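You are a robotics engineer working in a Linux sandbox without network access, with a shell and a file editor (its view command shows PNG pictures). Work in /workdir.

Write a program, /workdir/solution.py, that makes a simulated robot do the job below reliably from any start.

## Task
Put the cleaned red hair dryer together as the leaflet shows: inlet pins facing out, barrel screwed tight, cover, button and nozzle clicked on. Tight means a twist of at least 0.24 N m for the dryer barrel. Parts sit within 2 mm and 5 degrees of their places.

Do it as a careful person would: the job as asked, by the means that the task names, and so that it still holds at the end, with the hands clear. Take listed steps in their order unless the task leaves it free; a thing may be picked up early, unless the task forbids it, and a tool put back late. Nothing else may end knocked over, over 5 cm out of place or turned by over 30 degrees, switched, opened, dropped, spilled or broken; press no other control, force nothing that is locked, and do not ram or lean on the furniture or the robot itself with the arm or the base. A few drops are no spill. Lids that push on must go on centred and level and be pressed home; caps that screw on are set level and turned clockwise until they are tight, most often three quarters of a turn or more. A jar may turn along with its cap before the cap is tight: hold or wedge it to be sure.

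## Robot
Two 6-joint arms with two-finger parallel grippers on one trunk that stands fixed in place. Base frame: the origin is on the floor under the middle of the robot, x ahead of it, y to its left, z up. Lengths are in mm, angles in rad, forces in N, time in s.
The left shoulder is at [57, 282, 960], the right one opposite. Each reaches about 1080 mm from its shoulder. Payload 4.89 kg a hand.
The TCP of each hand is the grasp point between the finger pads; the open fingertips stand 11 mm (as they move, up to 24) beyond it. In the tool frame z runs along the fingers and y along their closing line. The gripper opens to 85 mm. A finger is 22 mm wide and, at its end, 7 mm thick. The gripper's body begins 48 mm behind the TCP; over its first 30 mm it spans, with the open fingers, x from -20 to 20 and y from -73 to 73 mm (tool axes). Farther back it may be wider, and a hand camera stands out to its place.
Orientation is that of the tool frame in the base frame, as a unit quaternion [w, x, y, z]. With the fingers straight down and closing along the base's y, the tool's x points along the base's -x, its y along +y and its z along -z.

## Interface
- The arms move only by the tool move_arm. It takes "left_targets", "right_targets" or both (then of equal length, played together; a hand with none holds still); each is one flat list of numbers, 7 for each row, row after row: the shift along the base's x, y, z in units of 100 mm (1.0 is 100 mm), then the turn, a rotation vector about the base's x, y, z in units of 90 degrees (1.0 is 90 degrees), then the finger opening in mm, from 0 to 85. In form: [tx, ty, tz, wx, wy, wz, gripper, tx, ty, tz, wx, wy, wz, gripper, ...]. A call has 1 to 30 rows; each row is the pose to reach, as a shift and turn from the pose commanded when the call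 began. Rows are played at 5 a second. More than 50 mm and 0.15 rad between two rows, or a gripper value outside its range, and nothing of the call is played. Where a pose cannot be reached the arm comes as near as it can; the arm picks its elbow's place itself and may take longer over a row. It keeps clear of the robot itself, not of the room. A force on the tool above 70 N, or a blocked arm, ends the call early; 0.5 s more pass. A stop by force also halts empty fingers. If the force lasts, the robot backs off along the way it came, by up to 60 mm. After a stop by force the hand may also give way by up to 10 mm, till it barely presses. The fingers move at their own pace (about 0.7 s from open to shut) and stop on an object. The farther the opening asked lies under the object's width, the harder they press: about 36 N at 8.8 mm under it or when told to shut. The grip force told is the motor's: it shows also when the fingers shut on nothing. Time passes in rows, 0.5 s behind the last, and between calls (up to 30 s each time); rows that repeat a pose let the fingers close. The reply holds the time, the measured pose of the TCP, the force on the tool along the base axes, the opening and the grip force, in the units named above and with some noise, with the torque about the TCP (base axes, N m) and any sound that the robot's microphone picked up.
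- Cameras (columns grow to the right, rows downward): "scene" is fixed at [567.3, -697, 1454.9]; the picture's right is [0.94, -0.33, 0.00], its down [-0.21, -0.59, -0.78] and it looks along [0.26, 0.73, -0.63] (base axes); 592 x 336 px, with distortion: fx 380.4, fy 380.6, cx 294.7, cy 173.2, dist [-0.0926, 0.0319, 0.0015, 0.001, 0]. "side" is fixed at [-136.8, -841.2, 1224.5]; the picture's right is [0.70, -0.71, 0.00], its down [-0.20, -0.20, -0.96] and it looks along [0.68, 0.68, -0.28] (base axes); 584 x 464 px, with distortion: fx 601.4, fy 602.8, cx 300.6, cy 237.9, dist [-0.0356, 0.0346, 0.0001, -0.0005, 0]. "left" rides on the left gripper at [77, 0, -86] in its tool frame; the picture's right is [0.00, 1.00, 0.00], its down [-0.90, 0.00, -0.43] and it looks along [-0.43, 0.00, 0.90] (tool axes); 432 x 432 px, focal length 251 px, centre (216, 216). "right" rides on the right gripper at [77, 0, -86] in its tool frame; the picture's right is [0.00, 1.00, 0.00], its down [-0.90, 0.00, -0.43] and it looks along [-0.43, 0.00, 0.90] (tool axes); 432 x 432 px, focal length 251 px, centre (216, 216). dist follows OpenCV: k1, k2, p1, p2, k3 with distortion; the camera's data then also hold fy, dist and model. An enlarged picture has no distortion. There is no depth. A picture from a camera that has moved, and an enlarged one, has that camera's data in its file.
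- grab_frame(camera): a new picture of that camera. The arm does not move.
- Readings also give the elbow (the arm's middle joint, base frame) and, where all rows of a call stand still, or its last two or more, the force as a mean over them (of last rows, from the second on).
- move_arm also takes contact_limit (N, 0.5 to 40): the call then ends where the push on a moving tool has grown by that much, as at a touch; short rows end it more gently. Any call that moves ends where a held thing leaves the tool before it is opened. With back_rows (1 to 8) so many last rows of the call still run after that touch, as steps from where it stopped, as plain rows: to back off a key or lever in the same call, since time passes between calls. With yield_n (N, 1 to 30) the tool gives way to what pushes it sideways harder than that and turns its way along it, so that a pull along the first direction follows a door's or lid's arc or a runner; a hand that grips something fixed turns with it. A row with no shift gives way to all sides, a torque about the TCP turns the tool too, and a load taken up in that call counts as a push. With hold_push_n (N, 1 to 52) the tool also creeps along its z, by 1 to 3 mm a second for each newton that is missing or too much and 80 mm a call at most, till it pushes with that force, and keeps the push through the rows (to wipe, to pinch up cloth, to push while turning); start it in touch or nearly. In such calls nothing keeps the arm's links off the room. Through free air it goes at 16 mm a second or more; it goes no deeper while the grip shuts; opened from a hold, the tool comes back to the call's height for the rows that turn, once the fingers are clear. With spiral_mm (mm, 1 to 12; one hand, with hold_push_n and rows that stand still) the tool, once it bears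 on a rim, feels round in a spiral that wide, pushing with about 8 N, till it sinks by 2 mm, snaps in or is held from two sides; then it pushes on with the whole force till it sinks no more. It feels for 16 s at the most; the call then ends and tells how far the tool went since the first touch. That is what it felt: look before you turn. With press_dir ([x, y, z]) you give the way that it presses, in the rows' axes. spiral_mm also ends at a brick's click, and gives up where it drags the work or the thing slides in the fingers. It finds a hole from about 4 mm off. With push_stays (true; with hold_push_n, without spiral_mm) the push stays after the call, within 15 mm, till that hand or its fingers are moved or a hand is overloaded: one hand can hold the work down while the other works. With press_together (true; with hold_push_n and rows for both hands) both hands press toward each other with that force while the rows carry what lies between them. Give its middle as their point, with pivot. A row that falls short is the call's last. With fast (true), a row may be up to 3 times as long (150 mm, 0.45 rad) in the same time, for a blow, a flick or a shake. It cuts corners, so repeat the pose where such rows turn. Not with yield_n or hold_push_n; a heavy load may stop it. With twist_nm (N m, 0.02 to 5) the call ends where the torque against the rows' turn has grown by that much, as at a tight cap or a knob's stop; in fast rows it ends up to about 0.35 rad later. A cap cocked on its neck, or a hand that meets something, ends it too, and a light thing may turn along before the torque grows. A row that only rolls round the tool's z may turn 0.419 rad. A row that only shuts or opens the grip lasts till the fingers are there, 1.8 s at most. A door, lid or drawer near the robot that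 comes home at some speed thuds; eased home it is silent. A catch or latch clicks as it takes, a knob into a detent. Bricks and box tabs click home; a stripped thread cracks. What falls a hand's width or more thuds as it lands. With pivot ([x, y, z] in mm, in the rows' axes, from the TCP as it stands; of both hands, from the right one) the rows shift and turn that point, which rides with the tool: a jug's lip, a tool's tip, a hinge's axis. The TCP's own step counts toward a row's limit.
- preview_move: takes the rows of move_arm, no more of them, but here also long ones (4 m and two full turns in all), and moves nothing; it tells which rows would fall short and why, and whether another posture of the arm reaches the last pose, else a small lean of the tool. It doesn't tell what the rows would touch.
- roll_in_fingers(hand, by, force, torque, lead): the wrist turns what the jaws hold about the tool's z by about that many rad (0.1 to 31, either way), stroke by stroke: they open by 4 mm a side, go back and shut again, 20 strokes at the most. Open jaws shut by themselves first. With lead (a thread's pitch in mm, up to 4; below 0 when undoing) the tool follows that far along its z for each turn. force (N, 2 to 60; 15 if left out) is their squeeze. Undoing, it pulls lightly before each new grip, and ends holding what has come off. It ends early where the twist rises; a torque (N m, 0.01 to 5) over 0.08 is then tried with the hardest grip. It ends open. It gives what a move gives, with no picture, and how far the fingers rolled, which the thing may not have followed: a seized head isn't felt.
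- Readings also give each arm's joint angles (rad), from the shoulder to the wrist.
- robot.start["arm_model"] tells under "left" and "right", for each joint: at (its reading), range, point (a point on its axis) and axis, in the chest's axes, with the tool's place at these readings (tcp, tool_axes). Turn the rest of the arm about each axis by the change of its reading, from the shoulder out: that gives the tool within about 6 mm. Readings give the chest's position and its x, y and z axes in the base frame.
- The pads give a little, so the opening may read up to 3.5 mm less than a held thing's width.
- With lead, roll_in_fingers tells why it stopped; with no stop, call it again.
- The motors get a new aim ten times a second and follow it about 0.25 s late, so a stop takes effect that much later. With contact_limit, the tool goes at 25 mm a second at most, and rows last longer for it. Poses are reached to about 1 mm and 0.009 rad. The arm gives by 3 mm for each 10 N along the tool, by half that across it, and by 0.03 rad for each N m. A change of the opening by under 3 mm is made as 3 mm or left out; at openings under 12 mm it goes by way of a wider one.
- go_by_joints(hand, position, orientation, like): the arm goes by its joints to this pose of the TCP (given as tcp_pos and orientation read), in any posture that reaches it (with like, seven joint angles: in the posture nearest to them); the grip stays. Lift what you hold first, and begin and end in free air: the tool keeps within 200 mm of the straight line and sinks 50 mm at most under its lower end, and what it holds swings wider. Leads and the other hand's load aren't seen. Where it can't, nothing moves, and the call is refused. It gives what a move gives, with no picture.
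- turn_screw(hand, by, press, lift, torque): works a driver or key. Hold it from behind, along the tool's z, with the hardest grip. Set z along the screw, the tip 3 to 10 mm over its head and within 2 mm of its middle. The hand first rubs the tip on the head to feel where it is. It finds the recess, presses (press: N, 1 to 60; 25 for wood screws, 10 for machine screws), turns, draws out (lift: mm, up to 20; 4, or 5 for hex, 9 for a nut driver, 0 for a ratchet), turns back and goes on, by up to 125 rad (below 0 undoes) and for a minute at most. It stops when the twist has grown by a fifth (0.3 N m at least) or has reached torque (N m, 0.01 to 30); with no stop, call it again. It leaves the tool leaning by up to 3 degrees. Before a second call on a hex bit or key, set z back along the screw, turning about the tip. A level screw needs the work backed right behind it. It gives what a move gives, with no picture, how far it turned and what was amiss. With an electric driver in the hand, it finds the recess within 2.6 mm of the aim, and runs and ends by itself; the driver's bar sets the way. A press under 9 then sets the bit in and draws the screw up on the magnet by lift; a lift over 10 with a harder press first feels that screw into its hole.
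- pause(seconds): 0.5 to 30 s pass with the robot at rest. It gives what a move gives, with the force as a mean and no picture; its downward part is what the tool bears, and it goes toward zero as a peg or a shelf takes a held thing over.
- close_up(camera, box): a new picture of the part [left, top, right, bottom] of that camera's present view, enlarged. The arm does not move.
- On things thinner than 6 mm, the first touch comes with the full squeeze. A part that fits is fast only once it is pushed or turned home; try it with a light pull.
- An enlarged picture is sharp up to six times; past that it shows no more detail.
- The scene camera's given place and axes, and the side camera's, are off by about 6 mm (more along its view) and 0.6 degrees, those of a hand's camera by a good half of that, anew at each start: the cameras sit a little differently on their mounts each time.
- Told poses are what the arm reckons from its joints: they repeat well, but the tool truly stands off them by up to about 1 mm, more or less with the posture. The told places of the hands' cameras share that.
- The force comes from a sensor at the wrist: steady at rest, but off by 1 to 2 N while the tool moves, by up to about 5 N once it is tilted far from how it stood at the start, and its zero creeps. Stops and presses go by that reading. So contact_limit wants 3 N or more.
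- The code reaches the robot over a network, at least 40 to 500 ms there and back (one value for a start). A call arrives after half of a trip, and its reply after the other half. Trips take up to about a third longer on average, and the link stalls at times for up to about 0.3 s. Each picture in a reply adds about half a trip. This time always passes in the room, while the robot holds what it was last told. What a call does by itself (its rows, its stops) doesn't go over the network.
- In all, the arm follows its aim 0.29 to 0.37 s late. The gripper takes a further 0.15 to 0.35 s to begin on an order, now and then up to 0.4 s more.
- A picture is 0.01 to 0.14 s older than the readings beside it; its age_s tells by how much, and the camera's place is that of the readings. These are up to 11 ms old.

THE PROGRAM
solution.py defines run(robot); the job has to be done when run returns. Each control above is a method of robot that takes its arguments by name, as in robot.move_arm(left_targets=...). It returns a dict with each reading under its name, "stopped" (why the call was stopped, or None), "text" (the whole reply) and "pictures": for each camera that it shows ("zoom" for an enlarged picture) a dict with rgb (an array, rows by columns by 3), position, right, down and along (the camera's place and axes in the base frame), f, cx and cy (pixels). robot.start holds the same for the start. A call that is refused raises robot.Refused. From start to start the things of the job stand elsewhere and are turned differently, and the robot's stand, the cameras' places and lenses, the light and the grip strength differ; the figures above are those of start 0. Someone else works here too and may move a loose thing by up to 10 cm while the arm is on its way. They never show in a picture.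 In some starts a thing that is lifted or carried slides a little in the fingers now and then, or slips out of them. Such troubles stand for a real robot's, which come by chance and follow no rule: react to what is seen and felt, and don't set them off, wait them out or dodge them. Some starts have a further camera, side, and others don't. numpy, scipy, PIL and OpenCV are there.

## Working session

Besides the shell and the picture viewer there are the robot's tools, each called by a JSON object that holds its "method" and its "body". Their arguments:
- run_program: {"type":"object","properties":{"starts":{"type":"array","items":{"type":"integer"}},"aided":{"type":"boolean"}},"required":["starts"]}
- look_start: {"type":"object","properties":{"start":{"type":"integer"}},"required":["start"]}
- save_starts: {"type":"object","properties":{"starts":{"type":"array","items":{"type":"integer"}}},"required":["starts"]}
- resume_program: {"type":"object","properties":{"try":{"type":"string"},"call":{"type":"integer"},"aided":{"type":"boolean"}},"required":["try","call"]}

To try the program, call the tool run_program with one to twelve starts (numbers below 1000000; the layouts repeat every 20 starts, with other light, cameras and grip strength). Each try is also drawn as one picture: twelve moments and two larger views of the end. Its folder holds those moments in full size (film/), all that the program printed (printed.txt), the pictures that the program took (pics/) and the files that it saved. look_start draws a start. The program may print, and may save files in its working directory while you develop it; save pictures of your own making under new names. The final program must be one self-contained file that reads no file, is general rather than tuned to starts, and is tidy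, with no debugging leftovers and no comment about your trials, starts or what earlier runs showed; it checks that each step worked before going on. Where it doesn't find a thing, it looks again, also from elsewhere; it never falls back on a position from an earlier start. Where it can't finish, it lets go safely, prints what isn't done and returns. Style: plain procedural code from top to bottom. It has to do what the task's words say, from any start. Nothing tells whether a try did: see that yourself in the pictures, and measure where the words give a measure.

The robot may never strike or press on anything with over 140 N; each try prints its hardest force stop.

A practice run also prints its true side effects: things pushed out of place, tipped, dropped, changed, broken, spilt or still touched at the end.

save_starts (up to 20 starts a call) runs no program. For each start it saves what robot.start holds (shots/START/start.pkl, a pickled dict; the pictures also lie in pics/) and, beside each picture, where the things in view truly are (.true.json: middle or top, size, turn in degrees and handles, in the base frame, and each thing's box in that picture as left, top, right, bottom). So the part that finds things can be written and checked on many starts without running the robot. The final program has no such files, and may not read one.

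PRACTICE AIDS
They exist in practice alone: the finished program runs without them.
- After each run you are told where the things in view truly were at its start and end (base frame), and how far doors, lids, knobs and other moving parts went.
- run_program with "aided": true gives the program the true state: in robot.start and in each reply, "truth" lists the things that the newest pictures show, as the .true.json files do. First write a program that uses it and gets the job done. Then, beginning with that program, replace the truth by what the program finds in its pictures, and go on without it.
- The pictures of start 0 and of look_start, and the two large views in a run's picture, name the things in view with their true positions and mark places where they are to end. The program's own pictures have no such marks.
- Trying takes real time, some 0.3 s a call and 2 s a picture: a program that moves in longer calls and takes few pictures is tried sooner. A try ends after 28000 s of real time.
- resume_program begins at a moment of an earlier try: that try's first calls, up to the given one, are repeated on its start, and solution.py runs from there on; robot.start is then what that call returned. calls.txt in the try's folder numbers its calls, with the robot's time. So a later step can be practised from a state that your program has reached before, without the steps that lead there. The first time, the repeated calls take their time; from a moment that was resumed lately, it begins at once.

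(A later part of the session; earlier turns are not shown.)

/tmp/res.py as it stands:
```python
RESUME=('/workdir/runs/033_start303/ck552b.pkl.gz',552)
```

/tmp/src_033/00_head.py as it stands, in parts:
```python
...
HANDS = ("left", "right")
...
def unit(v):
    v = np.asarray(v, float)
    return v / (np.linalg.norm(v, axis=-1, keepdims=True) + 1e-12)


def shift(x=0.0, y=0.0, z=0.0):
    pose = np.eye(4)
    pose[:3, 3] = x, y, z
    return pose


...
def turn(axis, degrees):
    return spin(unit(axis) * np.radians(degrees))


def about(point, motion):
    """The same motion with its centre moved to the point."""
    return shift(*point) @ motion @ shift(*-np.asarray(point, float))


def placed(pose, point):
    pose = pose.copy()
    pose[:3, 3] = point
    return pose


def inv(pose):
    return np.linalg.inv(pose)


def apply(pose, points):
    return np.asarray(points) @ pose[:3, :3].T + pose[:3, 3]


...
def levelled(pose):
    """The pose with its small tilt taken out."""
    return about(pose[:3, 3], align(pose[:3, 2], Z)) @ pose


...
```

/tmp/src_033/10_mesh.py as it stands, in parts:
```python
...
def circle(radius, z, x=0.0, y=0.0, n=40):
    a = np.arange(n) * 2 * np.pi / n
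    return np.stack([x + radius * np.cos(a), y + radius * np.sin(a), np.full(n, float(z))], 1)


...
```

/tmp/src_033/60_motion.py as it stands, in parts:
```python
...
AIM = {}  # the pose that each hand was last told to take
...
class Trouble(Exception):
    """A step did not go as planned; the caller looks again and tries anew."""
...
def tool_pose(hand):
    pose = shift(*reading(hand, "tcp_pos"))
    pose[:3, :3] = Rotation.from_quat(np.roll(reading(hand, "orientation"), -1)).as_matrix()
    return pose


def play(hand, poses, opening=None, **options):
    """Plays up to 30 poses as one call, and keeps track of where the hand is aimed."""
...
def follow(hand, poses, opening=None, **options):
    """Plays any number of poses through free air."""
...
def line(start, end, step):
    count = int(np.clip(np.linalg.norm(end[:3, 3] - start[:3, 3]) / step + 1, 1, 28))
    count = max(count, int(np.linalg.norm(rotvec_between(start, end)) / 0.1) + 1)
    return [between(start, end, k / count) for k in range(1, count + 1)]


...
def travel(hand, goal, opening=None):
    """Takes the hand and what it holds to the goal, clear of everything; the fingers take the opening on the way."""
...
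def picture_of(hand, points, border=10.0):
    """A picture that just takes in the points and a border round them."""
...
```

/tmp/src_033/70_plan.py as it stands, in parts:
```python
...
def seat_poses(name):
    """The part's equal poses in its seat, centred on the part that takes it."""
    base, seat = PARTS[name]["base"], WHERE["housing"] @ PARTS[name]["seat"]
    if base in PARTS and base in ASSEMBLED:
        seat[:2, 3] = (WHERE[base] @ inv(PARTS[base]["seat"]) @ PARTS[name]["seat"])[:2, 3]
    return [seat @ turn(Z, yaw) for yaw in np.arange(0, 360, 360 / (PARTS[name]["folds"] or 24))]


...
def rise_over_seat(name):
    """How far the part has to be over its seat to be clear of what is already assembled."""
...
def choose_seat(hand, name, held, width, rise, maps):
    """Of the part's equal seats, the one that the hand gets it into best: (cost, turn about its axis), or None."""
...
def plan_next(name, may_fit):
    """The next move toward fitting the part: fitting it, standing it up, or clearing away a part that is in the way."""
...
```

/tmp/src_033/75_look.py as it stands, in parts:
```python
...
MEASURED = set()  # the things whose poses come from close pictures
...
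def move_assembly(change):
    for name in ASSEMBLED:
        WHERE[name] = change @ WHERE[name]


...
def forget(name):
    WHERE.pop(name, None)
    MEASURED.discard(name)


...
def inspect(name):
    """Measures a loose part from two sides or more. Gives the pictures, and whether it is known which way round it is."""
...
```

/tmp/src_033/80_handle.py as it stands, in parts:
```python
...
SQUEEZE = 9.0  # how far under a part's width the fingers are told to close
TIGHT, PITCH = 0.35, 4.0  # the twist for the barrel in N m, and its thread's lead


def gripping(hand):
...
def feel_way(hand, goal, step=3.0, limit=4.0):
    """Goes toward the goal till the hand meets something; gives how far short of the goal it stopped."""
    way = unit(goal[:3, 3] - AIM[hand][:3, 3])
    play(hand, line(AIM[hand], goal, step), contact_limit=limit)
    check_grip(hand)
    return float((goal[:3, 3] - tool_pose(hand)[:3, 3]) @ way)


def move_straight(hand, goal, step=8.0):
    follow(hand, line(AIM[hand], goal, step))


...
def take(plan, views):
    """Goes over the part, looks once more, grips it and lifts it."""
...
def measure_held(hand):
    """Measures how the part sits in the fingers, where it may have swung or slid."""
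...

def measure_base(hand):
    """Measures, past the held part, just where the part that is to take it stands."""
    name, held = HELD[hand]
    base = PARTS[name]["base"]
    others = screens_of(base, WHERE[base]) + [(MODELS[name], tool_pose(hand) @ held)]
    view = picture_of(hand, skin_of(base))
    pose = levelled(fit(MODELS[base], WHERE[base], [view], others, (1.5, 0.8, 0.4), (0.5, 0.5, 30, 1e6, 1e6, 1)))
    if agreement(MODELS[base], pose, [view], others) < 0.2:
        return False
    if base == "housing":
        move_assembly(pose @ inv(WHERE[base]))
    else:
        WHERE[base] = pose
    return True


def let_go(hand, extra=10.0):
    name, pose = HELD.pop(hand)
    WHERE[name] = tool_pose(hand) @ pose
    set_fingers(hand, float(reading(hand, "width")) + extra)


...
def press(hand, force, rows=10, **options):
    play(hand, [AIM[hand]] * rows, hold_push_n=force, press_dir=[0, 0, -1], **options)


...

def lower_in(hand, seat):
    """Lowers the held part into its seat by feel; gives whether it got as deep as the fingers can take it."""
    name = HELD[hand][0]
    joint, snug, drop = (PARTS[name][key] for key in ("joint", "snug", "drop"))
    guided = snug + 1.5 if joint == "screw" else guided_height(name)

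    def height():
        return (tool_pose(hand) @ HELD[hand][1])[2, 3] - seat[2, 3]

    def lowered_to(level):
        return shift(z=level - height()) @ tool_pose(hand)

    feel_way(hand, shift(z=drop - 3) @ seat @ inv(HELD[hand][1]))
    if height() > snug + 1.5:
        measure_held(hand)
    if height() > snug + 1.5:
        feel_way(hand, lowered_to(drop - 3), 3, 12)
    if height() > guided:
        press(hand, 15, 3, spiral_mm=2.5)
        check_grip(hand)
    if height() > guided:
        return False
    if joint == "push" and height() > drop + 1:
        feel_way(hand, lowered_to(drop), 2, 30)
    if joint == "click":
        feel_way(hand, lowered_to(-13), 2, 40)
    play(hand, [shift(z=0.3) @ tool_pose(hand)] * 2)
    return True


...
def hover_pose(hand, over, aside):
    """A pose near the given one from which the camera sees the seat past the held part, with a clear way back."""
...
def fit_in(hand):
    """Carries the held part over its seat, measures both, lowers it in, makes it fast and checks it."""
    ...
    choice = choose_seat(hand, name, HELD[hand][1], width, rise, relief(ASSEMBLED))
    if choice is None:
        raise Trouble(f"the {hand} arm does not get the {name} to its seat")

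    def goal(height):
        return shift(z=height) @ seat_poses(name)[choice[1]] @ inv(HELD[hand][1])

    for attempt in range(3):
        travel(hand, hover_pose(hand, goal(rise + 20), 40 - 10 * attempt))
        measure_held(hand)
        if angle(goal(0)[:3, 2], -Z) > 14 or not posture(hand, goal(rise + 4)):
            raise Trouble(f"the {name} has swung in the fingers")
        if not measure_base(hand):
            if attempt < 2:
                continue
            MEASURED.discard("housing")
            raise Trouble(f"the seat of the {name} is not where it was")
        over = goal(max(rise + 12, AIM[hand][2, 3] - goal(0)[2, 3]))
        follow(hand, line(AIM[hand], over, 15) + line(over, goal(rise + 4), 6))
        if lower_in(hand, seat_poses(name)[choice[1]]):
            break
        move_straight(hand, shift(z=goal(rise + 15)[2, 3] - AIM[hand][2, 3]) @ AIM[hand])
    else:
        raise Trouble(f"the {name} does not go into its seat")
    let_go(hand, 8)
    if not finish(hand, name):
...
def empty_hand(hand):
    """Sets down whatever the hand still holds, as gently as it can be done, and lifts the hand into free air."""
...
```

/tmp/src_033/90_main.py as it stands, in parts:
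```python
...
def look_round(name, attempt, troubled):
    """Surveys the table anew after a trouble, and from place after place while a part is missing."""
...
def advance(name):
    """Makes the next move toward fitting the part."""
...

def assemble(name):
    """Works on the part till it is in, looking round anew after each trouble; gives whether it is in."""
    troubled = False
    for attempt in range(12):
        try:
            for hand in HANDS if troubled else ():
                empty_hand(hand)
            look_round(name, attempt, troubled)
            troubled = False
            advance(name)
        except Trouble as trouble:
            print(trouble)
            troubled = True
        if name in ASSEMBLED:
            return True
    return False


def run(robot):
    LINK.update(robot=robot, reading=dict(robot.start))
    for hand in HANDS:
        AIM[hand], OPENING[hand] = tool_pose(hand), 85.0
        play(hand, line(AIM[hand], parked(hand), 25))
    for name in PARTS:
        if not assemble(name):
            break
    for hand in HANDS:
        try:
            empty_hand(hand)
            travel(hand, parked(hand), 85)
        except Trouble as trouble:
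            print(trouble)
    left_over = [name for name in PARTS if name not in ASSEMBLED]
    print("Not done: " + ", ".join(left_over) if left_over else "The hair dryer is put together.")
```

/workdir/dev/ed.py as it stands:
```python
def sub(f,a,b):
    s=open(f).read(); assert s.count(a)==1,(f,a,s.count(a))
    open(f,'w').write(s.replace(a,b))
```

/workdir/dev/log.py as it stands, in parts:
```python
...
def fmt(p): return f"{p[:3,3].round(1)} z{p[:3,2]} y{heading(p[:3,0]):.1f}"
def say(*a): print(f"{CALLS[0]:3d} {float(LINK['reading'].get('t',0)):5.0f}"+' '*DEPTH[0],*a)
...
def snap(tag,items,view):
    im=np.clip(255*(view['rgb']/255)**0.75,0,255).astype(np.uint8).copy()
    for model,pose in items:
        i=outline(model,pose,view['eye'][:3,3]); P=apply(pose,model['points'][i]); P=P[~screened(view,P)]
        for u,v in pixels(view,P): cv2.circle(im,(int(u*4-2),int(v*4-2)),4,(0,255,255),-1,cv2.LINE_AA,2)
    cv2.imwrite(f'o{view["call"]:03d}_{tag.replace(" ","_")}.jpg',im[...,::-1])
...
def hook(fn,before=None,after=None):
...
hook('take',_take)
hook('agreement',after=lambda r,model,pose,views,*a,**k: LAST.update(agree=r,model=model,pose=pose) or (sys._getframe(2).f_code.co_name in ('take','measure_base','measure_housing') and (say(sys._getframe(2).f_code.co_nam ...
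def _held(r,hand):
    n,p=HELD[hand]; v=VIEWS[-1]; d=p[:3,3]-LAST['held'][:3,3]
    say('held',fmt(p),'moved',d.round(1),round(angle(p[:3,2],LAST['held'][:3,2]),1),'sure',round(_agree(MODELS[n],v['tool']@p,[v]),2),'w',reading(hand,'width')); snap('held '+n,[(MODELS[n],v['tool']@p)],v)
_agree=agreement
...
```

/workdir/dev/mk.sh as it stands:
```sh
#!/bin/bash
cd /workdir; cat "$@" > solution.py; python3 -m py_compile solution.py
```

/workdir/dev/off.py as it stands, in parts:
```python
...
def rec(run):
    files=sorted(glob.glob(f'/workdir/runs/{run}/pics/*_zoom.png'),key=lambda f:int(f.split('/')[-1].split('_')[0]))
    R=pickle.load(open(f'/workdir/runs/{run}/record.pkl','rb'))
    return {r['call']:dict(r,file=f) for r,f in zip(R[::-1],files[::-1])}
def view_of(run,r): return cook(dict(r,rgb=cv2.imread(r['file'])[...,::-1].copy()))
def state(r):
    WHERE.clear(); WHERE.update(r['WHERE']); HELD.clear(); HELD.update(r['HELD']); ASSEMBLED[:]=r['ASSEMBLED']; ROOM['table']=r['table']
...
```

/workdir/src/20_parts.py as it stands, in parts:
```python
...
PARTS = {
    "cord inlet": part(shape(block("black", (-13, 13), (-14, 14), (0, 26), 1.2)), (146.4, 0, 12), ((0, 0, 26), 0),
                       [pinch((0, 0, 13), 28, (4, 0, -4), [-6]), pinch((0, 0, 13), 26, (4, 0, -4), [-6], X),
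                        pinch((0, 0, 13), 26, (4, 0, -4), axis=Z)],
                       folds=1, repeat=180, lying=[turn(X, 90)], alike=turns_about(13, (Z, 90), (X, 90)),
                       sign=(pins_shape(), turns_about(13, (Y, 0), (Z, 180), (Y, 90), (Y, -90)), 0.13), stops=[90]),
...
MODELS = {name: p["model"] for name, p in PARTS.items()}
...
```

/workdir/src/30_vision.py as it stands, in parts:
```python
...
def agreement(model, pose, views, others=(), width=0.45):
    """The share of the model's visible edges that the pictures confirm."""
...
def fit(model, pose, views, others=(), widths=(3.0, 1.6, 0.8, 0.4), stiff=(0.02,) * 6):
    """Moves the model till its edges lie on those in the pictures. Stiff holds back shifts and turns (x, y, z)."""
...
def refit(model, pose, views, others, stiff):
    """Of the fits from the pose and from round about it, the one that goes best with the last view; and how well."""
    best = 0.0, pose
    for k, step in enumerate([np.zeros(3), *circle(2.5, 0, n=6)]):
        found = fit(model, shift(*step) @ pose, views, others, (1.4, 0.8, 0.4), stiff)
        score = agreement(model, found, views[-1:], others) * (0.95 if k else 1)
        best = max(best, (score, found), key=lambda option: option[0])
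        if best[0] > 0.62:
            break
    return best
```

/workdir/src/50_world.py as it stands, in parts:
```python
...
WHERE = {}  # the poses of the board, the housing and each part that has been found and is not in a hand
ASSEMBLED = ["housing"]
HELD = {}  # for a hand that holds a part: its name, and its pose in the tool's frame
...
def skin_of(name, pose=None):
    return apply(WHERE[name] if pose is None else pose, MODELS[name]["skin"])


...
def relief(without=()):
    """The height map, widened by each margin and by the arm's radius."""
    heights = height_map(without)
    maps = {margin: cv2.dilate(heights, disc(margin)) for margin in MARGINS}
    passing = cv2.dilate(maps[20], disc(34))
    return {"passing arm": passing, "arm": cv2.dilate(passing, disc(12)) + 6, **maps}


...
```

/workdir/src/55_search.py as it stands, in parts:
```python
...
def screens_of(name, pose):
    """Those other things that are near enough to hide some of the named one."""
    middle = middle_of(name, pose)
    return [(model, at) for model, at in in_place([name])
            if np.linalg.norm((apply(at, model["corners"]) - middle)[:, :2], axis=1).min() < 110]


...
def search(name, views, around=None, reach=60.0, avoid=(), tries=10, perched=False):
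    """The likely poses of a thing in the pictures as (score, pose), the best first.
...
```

```bash
cd /workdir && grep -E "measure_base|housing|feel 4.0 short [-0-9.]+ \[|take [a-z ]+ (left|right)" runs/031_start315/log.txt | head -14 | cut -c1-120; cat > /tmp/e.py <<'EOF'
exec(open('dev/ed.py').read())
sub('src/30_vision.py','''others) * (0.95 if k else 1)
        best = max(best, (score, found), key=lambda option: option[0])
        if best[0] > 0.62:
''','''others) * (0.86 if k else 1)
        best = max(best, (score, found), key=lambda option: option[0])
        if best[0] > 0.6:
''')
EOF
python3 /tmp/e.py; cat > /tmp/t32.py <<'EOF'
exec(open('dev/off.py').read())
import re
# how the take refit would go with several starts (last two inspect views + take view)
out=[]
for f in sorted(glob.glob('runs/03[135]_start*/log.txt')):
    run=f.split('/')[1]; R=rec(run); L=open(f).read().split('\n')
    for i,l in enumerate(L):
        if 'take sees' in l:
            a=float(l.split()[-1]); c=int(l[:3]); r=R[c]
            tl=next(x for x in L[:i][::-1] if re.search(r'take (.*) (left|right) w',x)); name=re.search(r'take (.*) (left|right) w',tl).group(1)
            prev=[k for k in sorted(R) if k<c][-2:]
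            cross=R[prev[-1]]['hand']!=r['hand']
            if not (cross or a<0.55): continue
            state(r); v=view_of(run,r); views=[view_of(run,R[k]) for k in prev]; m=MODELS[name]; others=screens_of(name,WHERE[name])
            st=(0.02,)*3+(100,100,0.5)
            old=fit(m,WHERE[name],views+[v]*3,others,(1.2,.7,.4),st); ao=agreement(m,old,[v],others)
            s,new=refit(m,WHERE[name],views+[v]*3,others,st)
            s2,new2=refit(m,WHERE[name],[v],others,(0.02,0.02,3,100,100,0.5))
            print(run,c,name,'X'*cross,'from inspect',(old-WHERE[name])[:3,3],round(ao,2),'| multi',(new-WHERE[name])[:3,3],round(s,2),'| single',(new2-WHERE[name])[:3,3],round(s2,2))
EOF
python3 /tmp/t32.py | tail -70
```

```text
 17    19  search housing [790.   75.2 752. ] z[-0.01 -0.    1.  ] y-90.0 0.43 
 21    28  measure_housing sees [790.3  75.1 751.2] z[-0.  0.  1.] y-90.0 0.56
 21    28 housing [790.3  75.1 751.2] z[-0.  0.  1.] y-90.0
 63   104  take cord inlet right w 26 open 31.0 tool [ 701.1 -296.7  782.7] z[-0. -0. -1.] y150.8 rest None cost 3.0
 74   126  measure_base sees [790.6  74.3 751.4] z[0. 0. 1.] y-90.2 0.47
 76   131  feel 4.0 short 3.4 [146.14   0.03  12.42] F [ 0.7  0.4 -0.4]
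 89   155  take fan switch right w 24 open 38 tool [ 865.7 -372.7  772.9] z[ 0.   -0.17 -0.98] y90.6 rest 0 cost 0.8
102   185   feel 4.0 short 3.9 [ -54.09 -111.53  -11.23] F [-0.6  0.1  0.6]
109   202  take fan switch left w 28 open 42 tool [679.4 129.7 782.2] z[-0.  0. -1.] y119.9 rest None cost 0.5
120   220  measure_base sees [790.3  74.8 751.4] z[-0. -0.  1.] y-90.2 0.44
122   225  feel 4.0 short 3.5 [111.29   0.68  12.48] F [-0.9  0.6  0.7]
133   249  take heat switch right w 24 open 38 tool [ 989.7 -167.1  772.6] z[ 0.33  0.11 -0.94] y-161.3 rest 90 cost 17.
145   279   feel 4.0 short 3.5 [-32.46 -93.7    2.43] F [-0.5  0.7  1.3]
152   296  take heat switch left w 24 open 38 tool [679.9 128.  768.7] z[ 0.42 -0.49 -0.76] y130.0 rest 0 cost 3.2
031_start304 239 cool button X from inspect [ 0.34 -0.02 -0.02] 0.62 | multi [ 0.34 -0.02 -0.03] 0.62 | single [0.29 0.36 0.16] 0.62
031_start305 203 handle cover X from inspect [-0.14  0.25 -0.25] 0.74 | multi [-0.14  0.25 -0.25] 0.74 | single [-0.14  0.22 -0.58] 0.76
031_start306 111 fan switch X from inspect [ 0.25  0.44 -0.18] 0.67 | multi [ 0.25  0.44 -0.18] 0.67 | single [ 0.67  0.85 -0.21] 0.7
031_start307 132 handle cover  from inspect [0.02 0.12 0.01] 0.05 | multi [0.02 0.12 0.01] 0.05 | single [ 1.26  0.61 -0.07] 0.07
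031_start307 225 cool button X from inspect [-1.16  2.09  1.9 ] 0.64 | multi [-1.14  2.07  1.84] 0.64 | single [-0.4   1.83  0.23] 0.63
031_start311 83 cord inlet X from inspect [-0.57 -0.21  1.47] 0.68 | multi [-0.55 -0.22  1.46] 0.68 | single [0.64 1.08 1.36] 0.69
031_start311 103 cord inlet X from inspect [ 0.37  0.49 -0.02] 0.69 | multi [ 0.36  0.49 -0.01] 0.69 | single [ 0.47  0.79 -0.06] 0.73
031_start311 134 fan switch X from inspect [-0.51  0.09 -0.14] 0.68 | multi [-0.5   0.09 -0.14] 0.68 | single [-0.69 -0.02 -0.41] 0.7
031_start311 159 heat switch X from inspect [-1.59 -1.31 -0.13] 0.64 | multi [-1.59 -1.3  -0.14] 0.64 | single [-1.51 -1.28 -0.31] 0.65
031_start314 86 fan switch X from inspect [-0.06 -0.14  0.15] 0.66 | multi [-0.06 -0.14  0.15] 0.66 | single [-0.13 -0.51 -0.52] 0.66
031_start319 163 heat sleeve X from inspect [0.08 0.21 0.09] 0.66 | multi [0.08 0.2  0.09] 0.66 | single [0.12 0.36 0.53] 0.68
031_start319 187 dryer nozzle X from inspect [-0.04 -0.16  0.43] 0.66 | multi [-0.04 -0.16  0.43] 0.66 | single [-0.1  -0.15  0.75] 0.67
031_start319 207 heat switch X from inspect [0.29 0.03 0.11] 0.72 | multi [0.3  0.03 0.11] 0.72 | single [0.38 0.12 0.46] 0.74
033_start300 119 heat switch X from inspect [ 0.13 -0.03  0.25] 0.56 | multi [ 0.13 -0.04  0.25] 0.56 | single [ 0.25 -0.02  0.59] 0.59
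033_start300 230 hair guard  from inspect [-0.25 -0.04 -0.07] 0.49 | multi [-0.25 -0.04 -0.07] 0.49 | single [-0.56 -0.09  0.24] 0.51
033_start302 311 fan wheel X from inspect [ 0.47 -0.02  0.09] 0.61 | multi [ 0.47 -0.03  0.1 ] 0.61 | single [ 0.92 -0.15 -0.41] 0.62
033_start302 424 dryer barrel X from inspect [ 0.83  0.25 -0.  ] 0.68 | multi [ 0.83  0.25 -0.02] 0.68 | single [0.84 0.32 0.4 ] 0.69
033_start302 494 dryer nozzle X from inspect [0.41 0.19 0.15] 0.58 | multi [0.41 0.2  0.15] 0.58 | single [0.44 0.25 0.59] 0.63
033_start303 170 cool button  from inspect [-0.12  0.28 -0.31] 0.52 | multi [-0.12  0.28 -0.31] 0.52 | single [-0.53  0.34  0.22] 0.53
033_start303 225 hair guard  from inspect [-0.19  0.26 -0.3 ] 0.43 | multi [-0.19  0.26 -0.3 ] 0.43 | single [-0.58  0.3   0.19] 0.45
033_start303 347 dryer barrel  from inspect [-0.25 -0.21  0.01] 0.51 | multi [-0.27 -0.17  0.01] 0.5 | single [-0.43 -0.3  -0.1 ] 0.51
033_start303 395 dryer barrel X from inspect [-0.55 -1.05  0.42] 0.49 | multi [-0.53 -1.02  0.42] 0.49 | single [-0.56 -1.23 -0.04] 0.52
033_start308 237 hair guard  from inspect [ 0.    0.01 -0.01] 0.05 | multi [-0.92 -2.33  0.67] 0.05 | single [-0.53 -3.33  0.54] 0.05
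033_start308 492 dryer nozzle X from inspect [-0.31  0.59  0.47] 0.6 | multi [-0.31  0.59  0.47] 0.6 | single [-0.44  0.47 -0.62] 0.64
033_start310 401 dryer barrel X from inspect [ 0.28 -0.11 -0.21] 0.75 | multi [ 0.27 -0.1  -0.21] 0.75 | single [ 0.64 -0.02 -0.23] 0.75
033_start312 110 fan switch X from inspect [-0.74  0.44  0.42] 0.69 | multi [-0.73  0.44  0.4 ] 0.68 | single [-0.96  0.31  0.34] 0.7
033_start312 135 heat switch X from inspect [-0.25 -0.04 -0.14] 0.61 | multi [-0.25 -0.03 -0.14] 0.61 | single [-0.46 -0.   -0.17] 0.63
033_start312 359 dryer barrel X from inspect [ 0.4  -0.14 -0.03] 0.6 | multi [ 0.39 -0.14 -0.03] 0.6 | single [ 0.5  -0.42  0.03] 0.61
033_start312 377 dryer barrel  from inspect [ 0.03 -0.06 -0.35] 0.03 | multi [ 0.03 -0.04 -0.35] 0.03 | single [-2.26 -2.45 -0.79] 0.05
033_start312 417 dryer barrel X from inspect [-0.57  0.24 -0.27] 0.69 | multi [-0.56  0.26 -0.28] 0.69 | single [-0.61  0.28 -0.29] 0.7
035_start313 175 cool button  from inspect [-0.    0.   -0.01] 0.02 | multi [-0.    0.   -0.01] 0.02 | single [ 3.04 -0.52  0.03] 0.03
035_start316 154 handle cover X from inspect [-0.73 -0.77  0.91] 0.63 | multi [-0.73 -0.77  0.91] 0.63 | single [-0.44 -1.67 -0.27] 0.67
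035_start316 251 hair guard  from inspect [0.01 0.   0.07] 0.5 | multi [0.01 0.   0.07] 0.5 | single [-0.43 -0.07  1.07] 0.51
035_start316 476 dryer nozzle  from inspect [ 0.07  0.09 -0.09] 0.08 | multi [ 0.07  0.09 -0.1 ] 0.08 | single [ 1.67  3.87 -0.2 ] 0.14
035_start317 183 cool button  from inspect [-0.01 -0.43  0.35] 0.52 | multi [-0.02 -0.44  0.35] 0.52 | single [ 0.04 -0.46  0.36] 0.52
035_start318 113 heat switch  from inspect [ 0.02  0.01 -0.03] 0.28 | multi [ 0.03  0.01 -0.02] 0.28 | single [-0.08  0.46  0.01] 0.32
035_start318 263 hair guard  from inspect [-0.26 -0.05 -0.03] 0.44 | multi [-0.25 -0.05 -0.04] 0.44 | single [-0.57 -0.06  0.3 ] 0.45
035_start318 452 front grille X from inspect [-0.25  0.12 -0.04] 0.6 | multi [-0.25  0.12 -0.05] 0.6 | single [ 0.03  0.04 -0.84] 0.62
035_start324 223 cool button X from inspect [-1.11 -0.73  0.38] 0.62 | multi [-1.11 -0.74  0.37] 0.61 | single [-0.76 -1.52 -0.  ] 0.62
035_start324 289 cool button X from inspect [-0.19 -0.78 -0.45] 0.5 | multi [-0.2  -0.78 -0.42] 0.51 | single [-0.56 -0.77  0.26] 0.52
035_start324 588 front grille X from inspect [-1.35 -0.4   0.44] 0.65 | multi [-1.3  -0.43  0.32] 0.65 | single [-1.03 -0.63 -0.36] 0.66
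035_start325 184 handle cover X from inspect [0.09 0.12 0.11] 0.72 | multi [0.09 0.12 0.11] 0.72 | single [0.08 0.18 0.42] 0.73
035_start326 110 fan switch X from inspect [ 0.02  0.25 -0.49] 0.75 | multi [ 0.02  0.24 -0.49] 0.75 | single [ 0.65  0.12 -0.77] 0.76
035_start326 425 dryer barrel  from inspect [-0.42 -0.2  -0.39] 0.52 | multi [-0.41 -0.2  -0.39] 0.53 | single [-0.38 -0.18 -0.52] 0.53
035_start327 184 cool button X from inspect [-0.09  0.31 -0.06] 0.55 | multi [-0.09  0.31 -0.06] 0.55 | single [-0.33  0.58  0.25] 0.57
035_start327 441 dryer barrel X from inspect [0.12 0.25 0.02] 0.65 | multi [0.12 0.26 0.02] 0.65 | single [0.04 0.34 0.07] 0.65
```

```bash
cd /workdir && cp /tmp/src_033/30_vision.py src/30_vision.py && cat > /tmp/e.py <<'EOF'
exec(open('dev/ed.py').read())
f='src/80_handle.py'
sub(f,'''TIGHT, PITCH = 0.35, 4.0  # the twist for the barrel in N m, and its thread's lead
''','''TIGHT, PITCH = 0.35, 4.0  # the twist for the barrel in N m, and its thread's lead
BORE_STEP = 43.0  # how far over its seat the barrel is when the narrow part of its bore meets the sleeve's top
''')
s=open(f).read()
a=s.index('def measure_base'); b=s.index('def let_go')
s=s[:a]+'''def measure_base(hand, base, least=0.2):
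    """Measures, past the held part, just where an assembled one stands; gives whether that shows well enough."""
    (name, held), model = HELD[hand], MODELS[base]
    others = screens_of(base, WHERE[base]) + [(MODELS[name], tool_pose(hand) @ held)]
    view = picture_of(hand, skin_of(base))
    best, sure = None, least
    for k, step in enumerate([np.zeros(3), *circle(2.5, 0, n=6)]):  # the two arms differ by a few mm
        found = fit(model, shift(*step) @ WHERE[base], [view], others, (1.5, 0.8, 0.4), (0.5, 0.5, 30, 1e6, 1e6, 1))
        score = agreement(model, found, [view], others) * (0.86 if k else 1)
        if score > sure:
            best, sure = levelled(found), score
        if sure > 0.56:
            break
    if best is not None and base == "housing":
        move_assembly(best @ inv(WHERE[base]))
    elif best is not None:
        WHERE[base] = best
    return best is not None


'''+s[b:]
open(f,'w').write(s)
sub(f,'''def lower_in(hand, seat):
''','''def ease_over_sleeve(hand, seat):
    """Feels the barrel's bore over the loose sleeve, which would wedge in it if forced; gives whether it is over."""
    centred = placed(seat, (*WHERE["heat sleeve"][:2, 3], seat[2, 3] + BORE_STEP))
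    for aside in [np.zeros(3), *circle(0.6, 0, n=3), *circle(1.2, 0, n=6)[::-1]]:
        tool = shift(*aside) @ centred @ inv(HELD[hand][1])
        if feel_way(hand, shift(z=3) @ tool) > 2:
            return False
        if feel_way(hand, shift(z=-6) @ tool, 0.8) < 2:
            return True
        move_straight(hand, shift(z=3) @ tool_pose(hand))
        measure_held(hand)
    return False


def lower_in(hand, seat):
''')
sub(f,'''    feel_way(hand, shift(z=drop - 3) @ seat @ inv(HELD[hand][1]))
    if height() > snug + 1.5:
        measure_held(hand)
''','''    if name == "dryer barrel" and not ease_over_sleeve(hand, seat):
        return False
    feel_way(hand, shift(z=drop - 3) @ seat @ inv(HELD[hand][1]))
    if height() > snug + 1.5:
        measure_held(hand)
''')
sub(f,'''        if not measure_base(hand):
            if attempt < 2:
                continue
            MEASURED.discard("housing")
            raise Trouble(f"the seat of the {name} is not where it was")
''','''        if not measure_base(hand, PARTS[name]["base"]):
            if attempt < 2:
                continue
            MEASURED.discard("housing")
            raise Trouble(f"the seat of the {name} is not where it was")
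        if name == "dryer barrel" and not measure_base(hand, "heat sleeve", 0.45):
            ASSEMBLED.remove("heat sleeve")
            forget("heat sleeve")
            raise Trouble("the heat sleeve is no longer in its place")
''')
sub(f,'''40 - 10 * attempt''','''40 - 5 * attempt''')

f='src/90_main.py'
s=open(f).read()
a=s.index('def assemble'); b=s.index('def run')
s=s[:a]+'''def left_over():
    return [name for name in PARTS if name not in ASSEMBLED]


def assemble():
    """Works on the parts in their order, looking round anew after each trouble, till all are in or one won't go in."""
    attempts, troubled = dict.fromkeys(PARTS, 0), False
    while left_over() and attempts[left_over()[0]] < 12:
        name = left_over()[0]
        try:
            for hand in HANDS if troubled else ():
                empty_hand(hand)
            look_round(name, attempts[name], troubled)
            troubled = False
            advance(name)
        except Trouble as trouble:
            print(trouble)
            troubled = True
        attempts[name] += 1


'''+s[b:]
open(f,'w').write(s)
sub(f,'''    for name in PARTS:
        if not assemble(name):
            break
''','''    assemble()
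''')
sub(f,'''    left_over = [name for name in PARTS if name not in ASSEMBLED]
    print("Not done: " + ", ".join(left_over) if left_over else "The hair dryer is put together.")''','''    print("Not done: " + ", ".join(left_over()) if left_over() else "The hair dryer is put together.")''')
sub('dev/log.py','''            for name in PARTS:
                if name not in ASSEMBLED and not assemble(name): break
                if name==globals().get('UNTIL'): break
''','''            if 'UNTIL' in globals():
                lo=left_over; globals()['left_over']=lambda: [] if UNTIL in ASSEMBLED else lo()
            globals().get('EXPERIMENT',assemble)()
''')
sub('dev/log.py','''in ('take','measure_base','measure_housing') and''','''in ('take','measure_housing') and''')
sub('dev/log.py','''def _held(r,hand):''','''def _base(r,hand,base,least=0.2):
    v=VIEWS[-1]; others=screens_of(base,WHERE[base])+[(MODELS[HELD[hand][0]],tool_pose(hand)@HELD[hand][1])]
    say('measure_base sees',base,fmt(WHERE[base]),r,round(_agree(MODELS[base],WHERE[base],[v],others),2)); snap('pre',[(MODELS[base],WHERE[base])],v)
hook('measure_base',after=_base)
def _held(r,hand):''')
EOF
python3 /tmp/e.py; cat > dev/barrel_exp.py <<'EOF'

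# ---- practice: lower the barrel over the sleeve again and again
def EXPERIMENT():
    name='dryer barrel'; rng=np.random.default_rng(1)
    views,_=inspect(name); plan=plan_next(name,True); take(plan,views); hand=plan['hand']
    rise=rise_over_seat(name); choice=choose_seat(hand,name,HELD[hand][1],54,rise,relief(ASSEMBLED))
    goal=lambda h: shift(z=h)@seat_poses(name)[choice[1]]@inv(HELD[hand][1])
    for k in range(24):
        say('TRY',k)
        travel(hand,hover_pose(hand,goal(rise+20),40-5*(k%3))); measure_held(hand); measure_base(hand,'housing')
        if not measure_base(hand,'heat sleeve',0.45): say('SLEEVE GONE'); break
        say('sleeve off',(inv(WHERE['housing'])@WHERE['heat sleeve'])[:3,3])
        over=goal(max(rise+12,AIM[hand][2,3]-goal(0)[2,3]))
        follow(hand,line(AIM[hand],over,15)+line(over,goal(rise+4),6))
        ok=ease_over_sleeve(hand,seat_poses(name)[choice[1]]); say('EASED',ok)
        if ok:
            feel_way(hand,goal(9))
            move_straight(hand,goal(30),4)
            a=rng.uniform(0,6.28); move_straight(hand,shift(2.2*np.cos(a),2.2*np.sin(a))@goal(30),1)
        move_straight(hand,shift(z=goal(rise+15)[2,3]-AIM[hand][2,3])@AIM[hand])
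    fit_in(hand)
EOF
echo "RESUME=('/workdir/runs/035_start317/ck508.pkl.gz',508)" > /tmp/res.py; dev/mk.sh src/*.py dev/log.py dev/barrel_exp.py /tmp/res.py
```

```text
(no output)
```

{"method": "resume_program", "body": {"try": "runs/035_start317", "call": 508}}

```text
start 317: the program ran to its end; ended at 1388 s after 96 calls; force stops 0; side effects: td barrel is still touched; picture: runs/036_start317/film.png
truly, at the start (base frame, mm): lint filter middle [797.0, 282.0, 759.0], turned 178.0 degrees; hair guard middle [817.0, 385.0, 757.0], turned 59.0 degrees; fan wheel middle [979.0, 369.0, 757.0], turned -26.0 degrees; dryer motor middle [891.0, 278.0, 770.0], turned -79.0 degrees; heater coil middle [913.0, 195.0, 785.0], turned -90.0 degrees; heat sleeve middle [902.0, 114.0, 787.0], turned -155.0 degrees; front grille middle [917.0, -62.0, 762.0], turned -87.0 degrees; heat switch middle [875.0, -139.0, 770.0], turned 31.0 degrees; fan switch middle [689.0, -131.0, 758.0], turned 59.0 degrees; cord inlet middle [945.0, -209.0, 765.0], turned -57.0 degrees; dryer barrel middle [913.0, 30.0, 803.0], turned -90.0 degrees; dryer nozzle middle [953.0, -305.0, 773.0], turned 49.0 degrees; handle cover middle [819.0, -118.0, 761.0], turned 82.0 degrees; cool button middle [744.0, -288.0, 746.0], turned -86.0 degrees; dryer housing middle [790.0, 61.0, 781.0], turned -90.0 degrees; dryer board middle [845.0, 75.0, 759.0], turned -90.0 degrees
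truly, at the end (base frame, mm): lint filter middle [791.0, 125.0, 763.0], turned -180.0 degrees; hair guard middle [790.0, 125.0, 776.0], turned 50.0 degrees; fan wheel middle [791.0, 125.0, 792.0], turned -20.0 degrees; dryer motor middle [790.0, 125.0, 822.0], turned -72.0 degrees; heater coil middle [789.0, 125.0, 845.0], turned -118.0 degrees; heat sleeve middle [829.0, 121.0, 930.0], turned -116.0 degrees; front grille middle [917.0, -62.0, 762.0], turned -87.0 degrees; heat switch middle [790.0, 45.0, 782.0], turned 90.0 degrees; fan switch middle [790.0, 14.0, 782.0], turned 90.0 degrees; cord inlet middle [790.0, -21.0, 777.0], turned -90.0 degrees; dryer barrel middle [829.0, 119.0, 954.0], turned -71.0 degrees; dryer nozzle middle [953.0, -305.0, 773.0], turned 49.0 degrees; handle cover middle [790.0, 23.0, 792.0], turned -90.0 degrees; cool button middle [790.0, 68.0, 800.0], turned 59.0 degrees; dryer housing middle [790.0, 62.0, 781.0], turned -90.0 degrees; dryer board middle [845.0, 75.0, 759.0], turned -90.0 degrees
Traceback (most recent call last):
  File "solution.py", line 2206, in run
    globals().get('EXPERIMENT',assemble)()
    ~~~~~~~~~~~~~~~~~~~~~~~~~~~~~~~~~~~~^^
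  File "solution.py", line 2233, in EXPERIMENT
    fit_in(hand)
    ~~~~~~^^^^^^
  File "solution.py", line 1988, in fit_in
    raise Trouble("the heat sleeve is no longer in its place")
<run_path>.Trouble: the heat sleeve is no longer in its place
```

```bash
cd /workdir; cut -c1-140 runs/036_start317/log.txt | grep -v "measure_base sees housing" | head -100
```

```text
513  1184 pose dryer barrel [887.1 228.9 751.2] z[-0.  0.  1.] y1.3 0.63
513  1184 take dryer barrel left w 54 open 68 tool [887.1 228.9 835.7] z[ 0. -0. -1.] y171.3 rest None cost 0.1
515  1192  take sees [886.9 228.7 751.4] z[ 0. -0.  1.] y1.7 0.72
517  1196  feel 4.0 short 0.3  F [1.4 0.7 1.8]
519  1200 TRY 0
521  1204 held [-0.  -0.2 84.2] z[ 0.  0. -1.] y170.4 moved [ 0.3 -0.2 -0.7] 0.2 sure 0.57 w 54.1
523  1204 measure_base sees heat sleeve [788.5 125.5 811.8] z[-0. -0.  1.] y30.4 True 0.68
523  1204 sleeve off [-0.72 -0.6  60.04]
525  1214 feel 4.0 short 0.7 [-0.97 -0.23 94.71] F [ 1.3  0.4 -0.6]
526  1217 feel 4.0 short 0.2 [-0.98 -0.43 85.21] F [ 1.5  1.  -0.2]
526  1217 EASED True
527  1220 feel 4.0 short -0.2 [-0.47 -0.04 56.81] F [0.6 0.  0.2]
530  1227 TRY 1
532  1229 held [ 0.  -0.2 84.2] z[ 0.  0. -1.] y170.6 moved [ 0.  0. -0.] 0.0 sure 0.57 w 54.1
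534  1229 measure_base sees heat sleeve [787.9 124.7 811.9] z[-0.  0.  1.] y30.2 True 0.7
534  1229 sleeve off [ 0.03 -1.81 60.06]
536  1239 feel 4.0 short -0.3 [ 0.25 -1.91 93.67] F [ 1.7 -0.2  0.4]
537  1243 feel 4.0 short 0.2 [ 0.05 -1.91 85.17] F [ 1.9 -0.7 -0.2]
537  1243 EASED True
538  1246 feel 4.0 short 0.1 [ 0.05 -0.51 57.07] F [0.5 0.1 0. ]
541  1252 TRY 2
543  1254 held [ 0.1 -0.2 84.1] z[ 0.  0. -1.] y171.1 moved [ 0.1  0.  -0. ] 0.0 sure 0.56 w 54.1
545  1254 measure_base sees heat sleeve [790.3 124.4 812.1] z[ 0. -0.  1.] y30.7 True 0.7
545  1254 sleeve off [ 0.57  1.19 60.07]
547  1264 feel 4.0 short 0.2 [ 0.44  1.23 94.25] F [ 1.1 -0.4 -0.6]
548  1268 feel 4.0 short 0.0 [ 0.54  1.33 85.05] F [ 1.5 -0.8 -0.1]
548  1268 EASED True
549  1271 feel 4.0 short -0.1 [-0.27  0.14 56.85] F [ 1.1  0.2 -0.7]
552  1277 TRY 3
554  1279 held [ 0.  -0.2 84.2] z[ 0.  0. -1.] y171.2 moved [-0.1 -0.   0. ] 0.0 sure 0.58 w 54.1
556  1279 measure_base sees heat sleeve [790.1 125.4 812.2] z[-0.  0.  1.] y31.0 True 0.67
556  1279 sleeve off [-0.8   0.64 60.07]
558  1289 feel 4.0 short 0.1 [-0.16  0.77 94.05] F [ 1.1 -1.1 -0.6]
559  1293 feel 4.0 short 0.2 [-0.37  0.48 85.15] F [ 1.1  0.2 -0.4]
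559  1293 EASED True
560  1296 feel 4.0 short -0.1 [-0.18 -0.33 56.85] F [1.  0.4 0.7]
563  1302 TRY 4
565  1304 held [ 0.  -0.2 84.1] z[ 0.  0. -1.] y170.9 moved [ 0. -0. -0.] 0.0 sure 0.57 w 54.1
567  1304 measure_base sees heat sleeve [790.2 124.3 812.2] z[-0. -0.  1.] y30.1 True 0.69
567  1304 sleeve off [ 0.54  1.32 60.09]
569  1314 feel 4.0 short -0.3 [ 0.55  1.42 93.72] F [ 1.7 -0.2  0.1]
570  1318 feel 4.0 short 0.1 [ 0.25  1.22 85.12] F [1.4 0.  0.4]
570  1318 EASED True
571  1321 feel 4.0 short 0.1 [ 0.75  0.62 57.12] F [ 1.7 -0.4 -0.4]
574  1327 TRY 5
576  1329 held [ 0.1 -0.2 84.2] z[ 0.  0. -1.] y170.9 moved [0.1 0.  0. ] 0.0 sure 0.58 w 54.1
578  1329 measure_base sees heat sleeve [789.2 125.6 812.4] z[0. 0. 1.] y29.1 True 0.67
578  1329 sleeve off [-0.88 -0.34 60.12]
580  1339 feel 4.0 short -0.4 [-1.19 -1.17 93.62] F [ 0.8 -0.1  0.1]
581  1343 feel 4.0 short 0.1 [-1.58 -0.74 85.12] F [ 1.4 -0.4  0. ]
581  1343 EASED True
582  1346 feel 4.0 short -0.2 [-0.07  0.31 56.82] F [ 1.7 -0.2 -0.8]
585  1352 TRY 6
587  1354 held [ 0.1 -0.2 84.1] z[ 0.  0. -1.] y170.8 moved [-0. -0. -0.] 0.0 sure 0.55 w 54.1
589  1354 measure_base sees heat sleeve [789.2 125.7 812.4] z[-0. -0.  1.] y29.3 True 0.69
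589  1354 sleeve off [-1.02  0.25 60.11]
591  1363 feel 4.0 short 0.0 [-1.11 -0.46 94.01] F [ 0.8 -0.4 -0.2]
592  1367 feel 4.0 short -0.1 [-1.11 -0.16 84.91] F [ 1.   0.  -0.3]
592  1367 EASED True
593  1369 feel 4.0 short 7.8 [ 0.11  1.01 64.81] F [1.8 0.  2.1]
596  1376 TRY 7
598  1377 held [ 0.6 -0.2 84.1] z[-0.01  0.   -1.  ] y170.9 moved [ 0.5 -0.   0. ] 0.4 sure 0.58 w 54.1
600  1377 measure_base sees heat sleeve [789.4 125.8 812.4] z[0. 0. 1.] y28.8 False 0.28
600  1377 SLEEVE GONE
602  1384 held [ 0.5 -0.2 84.2] z[-0.01  0.   -1.  ] y171.0 moved [-0. -0.  0.] 0.0 sure 0.57 w 54.1
604  1384 measure_base sees heat sleeve [789.9 126.3 812.4] z[-0. -0.  1.] y29.3 False 0.3
Traceback (most recent call last):
  File "solution.py", line 2206, in run
    globals().get('EXPERIMENT',assemble)()
    ~~~~~~~~~~~~~~~~~~~~~~~~~~~~~~~~~~~~^^
  File "solution.py", line 2233, in EXPERIMENT
    fit_in(hand)
    ~~~~~~^^^^^^
  File "solution.py", line 1988, in fit_in
    raise Trouble("the heat sleeve is no longer in its place")
<run_path>.Trouble: the heat sleeve is no longer in its place
604  1384 END 37.216088809
```

```bash
cd /workdir && cat > dev/barrel_exp.py <<'EOF'

# ---- practice: lower the barrel over the sleeve again and again
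def EXPERIMENT():
    name='dryer barrel'; rng=np.random.default_rng(SEED)
    views,_=inspect(name); plan=plan_next(name,True); take(plan,views); hand=plan['hand']
    rise=rise_over_seat(name); choice=choose_seat(hand,name,HELD[hand][1],54,rise,relief(ASSEMBLED))
    goal=lambda h: shift(z=h)@seat_poses(name)[choice[1]]@inv(HELD[hand][1])
    foot=lambda: (inv(WHERE['housing'])@tool_pose(hand)@HELD[hand][1])[:3,3]
    for k in range(14):
        say('TRY',k)
        travel(hand,hover_pose(hand,goal(rise+20),40-5*(k%3))); measure_held(hand); measure_base(hand,'housing')
        if not measure_base(hand,'heat sleeve',0.45): say('SLEEVE GONE'); break
        say('sleeve off',(inv(WHERE['housing'])@WHERE['heat sleeve'])[:3,3])
        over=goal(max(rise+12,AIM[hand][2,3]-goal(0)[2,3]))
        follow(hand,line(AIM[hand],over,15)+line(over,goal(rise+4),6))
        ok=ease_over_sleeve(hand,seat_poses(name)[choice[1]]); say('EASED',ok)
        if ok:
            off=(WHERE['heat sleeve']-WHERE['housing'])[:3,3]*(1,1,0)
            for j in range(5):
                a=rng.uniform(0,6.28); target=1.2*np.array([np.cos(a),np.sin(a),0]) if np.linalg.norm(off)<0.5 or j else -unit(off)*1.2
                say('down to',apply(inv(placed(WHERE['housing'],(0,0,0))),target))
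                if feel_way(hand,shift(*target)@goal(12))>2.5:
                    say('JAM',foot())
                    def down(): return feel_way(hand,shift(z=60-foot()[2])@tool_pose(hand),1.5)<2
                    r=play(hand,[AIM[hand]]*6,hold_push_n=6,press_dir=[0,0,-1]); say('pressed',foot(),r[hand+'_ft_force'],r[hand+'_wrist_torque'])
                    move_straight(hand,shift(z=4)@tool_pose(hand)); say('lifted')
                    if down(): say('FREED by lifting')
                    else:
                        move_straight(hand,shift(*off)@goal(foot()[2]-48+3)); say('centred')
                        if down(): say('FREED by centring')
                        else:
                            t=tool_pose(hand); r=play(hand,[about(t[:3,3],turn(Z,d))@t for d in (5,10,15,20,15,10,5,0,-5,-10,-15,-20,-15,-10,-5,0)],hold_push_n=6,press_dir=[0,0,-1]); say('twisted',foot(),r['stopped'])
                            if foot()[2]<60 or down(): say('FREED by twisting')
                            else:
                                t=tool_pose(hand); r=play(hand,[shift(*c)@t for c in [*circle(1.5,0,n=10),*circle(2.2,0,n=10),0*X]],hold_push_n=6,press_dir=[0,0,-1]); say('circled',foot(),r['stopped'])
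                                if foot()[2]<60 or down(): say('FREED by circling')
                                else:
                                    press(hand,35); say('pressed hard',foot())
                    measure_held(hand)
                    break
                move_straight(hand,shift(*target)@goal(35),5)
        move_straight(hand,shift(z=goal(rise+15)[2,3]-AIM[hand][2,3])@AIM[hand])
EOF
echo "SEED=2; RESUME=('/workdir/runs/035_start317/ck508.pkl.gz',508)" > /tmp/res.py; dev/mk.sh src/*.py dev/log.py dev/barrel_exp.py /tmp/res.py
```

```text
(no output)
```

{"method": "resume_program", "body": {"try": "runs/035_start317", "call": 508}}

```text
start 317: the program ran to its end; ended at 1792 s after 272 calls; force stops 0; side effects: none; picture: runs/037_start317/film.png
truly, at the start (base frame, mm): lint filter middle [797.0, 282.0, 759.0], turned 178.0 degrees; hair guard middle [817.0, 385.0, 757.0], turned 59.0 degrees; fan wheel middle [979.0, 369.0, 757.0], turned -26.0 degrees; dryer motor middle [891.0, 278.0, 770.0], turned -79.0 degrees; heater coil middle [913.0, 195.0, 785.0], turned -90.0 degrees; heat sleeve middle [902.0, 114.0, 787.0], turned -155.0 degrees; front grille middle [917.0, -62.0, 762.0], turned -87.0 degrees; heat switch middle [875.0, -139.0, 770.0], turned 31.0 degrees; fan switch middle [689.0, -131.0, 758.0], turned 59.0 degrees; cord inlet middle [945.0, -209.0, 765.0], turned -57.0 degrees; dryer barrel middle [913.0, 30.0, 803.0], turned -90.0 degrees; dryer nozzle middle [953.0, -305.0, 773.0], turned 49.0 degrees; handle cover middle [819.0, -118.0, 761.0], turned 82.0 degrees; cool button middle [744.0, -288.0, 746.0], turned -86.0 degrees; dryer housing middle [790.0, 61.0, 781.0], turned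 -90.0 degrees; dryer board middle [845.0, 75.0, 759.0], turned -90.0 degrees
truly, at the end (base frame, mm): dryer motor middle [789.0, 126.0, 822.0], turned -71.0 degrees; heater coil middle [790.0, 125.0, 845.0], turned -118.0 degrees; heat sleeve middle [789.0, 125.0, 847.0], turned -125.0 degrees; front grille middle [917.0, -62.0, 762.0], turned -87.0 degrees; heat switch middle [790.0, 45.0, 782.0], turned 90.0 degrees; fan switch middle [790.0, 14.0, 782.0], turned 90.0 degrees; cord inlet middle [790.0, -21.0, 777.0], turned -90.0 degrees; dryer barrel middle [888.0, 225.0, 803.0], turned -71.0 degrees; dryer nozzle middle [953.0, -305.0, 773.0], turned 49.0 degrees; handle cover middle [790.0, 23.0, 792.0], turned -90.0 degrees; cool button middle [790.0, 68.0, 800.0], turned 59.0 degrees
```

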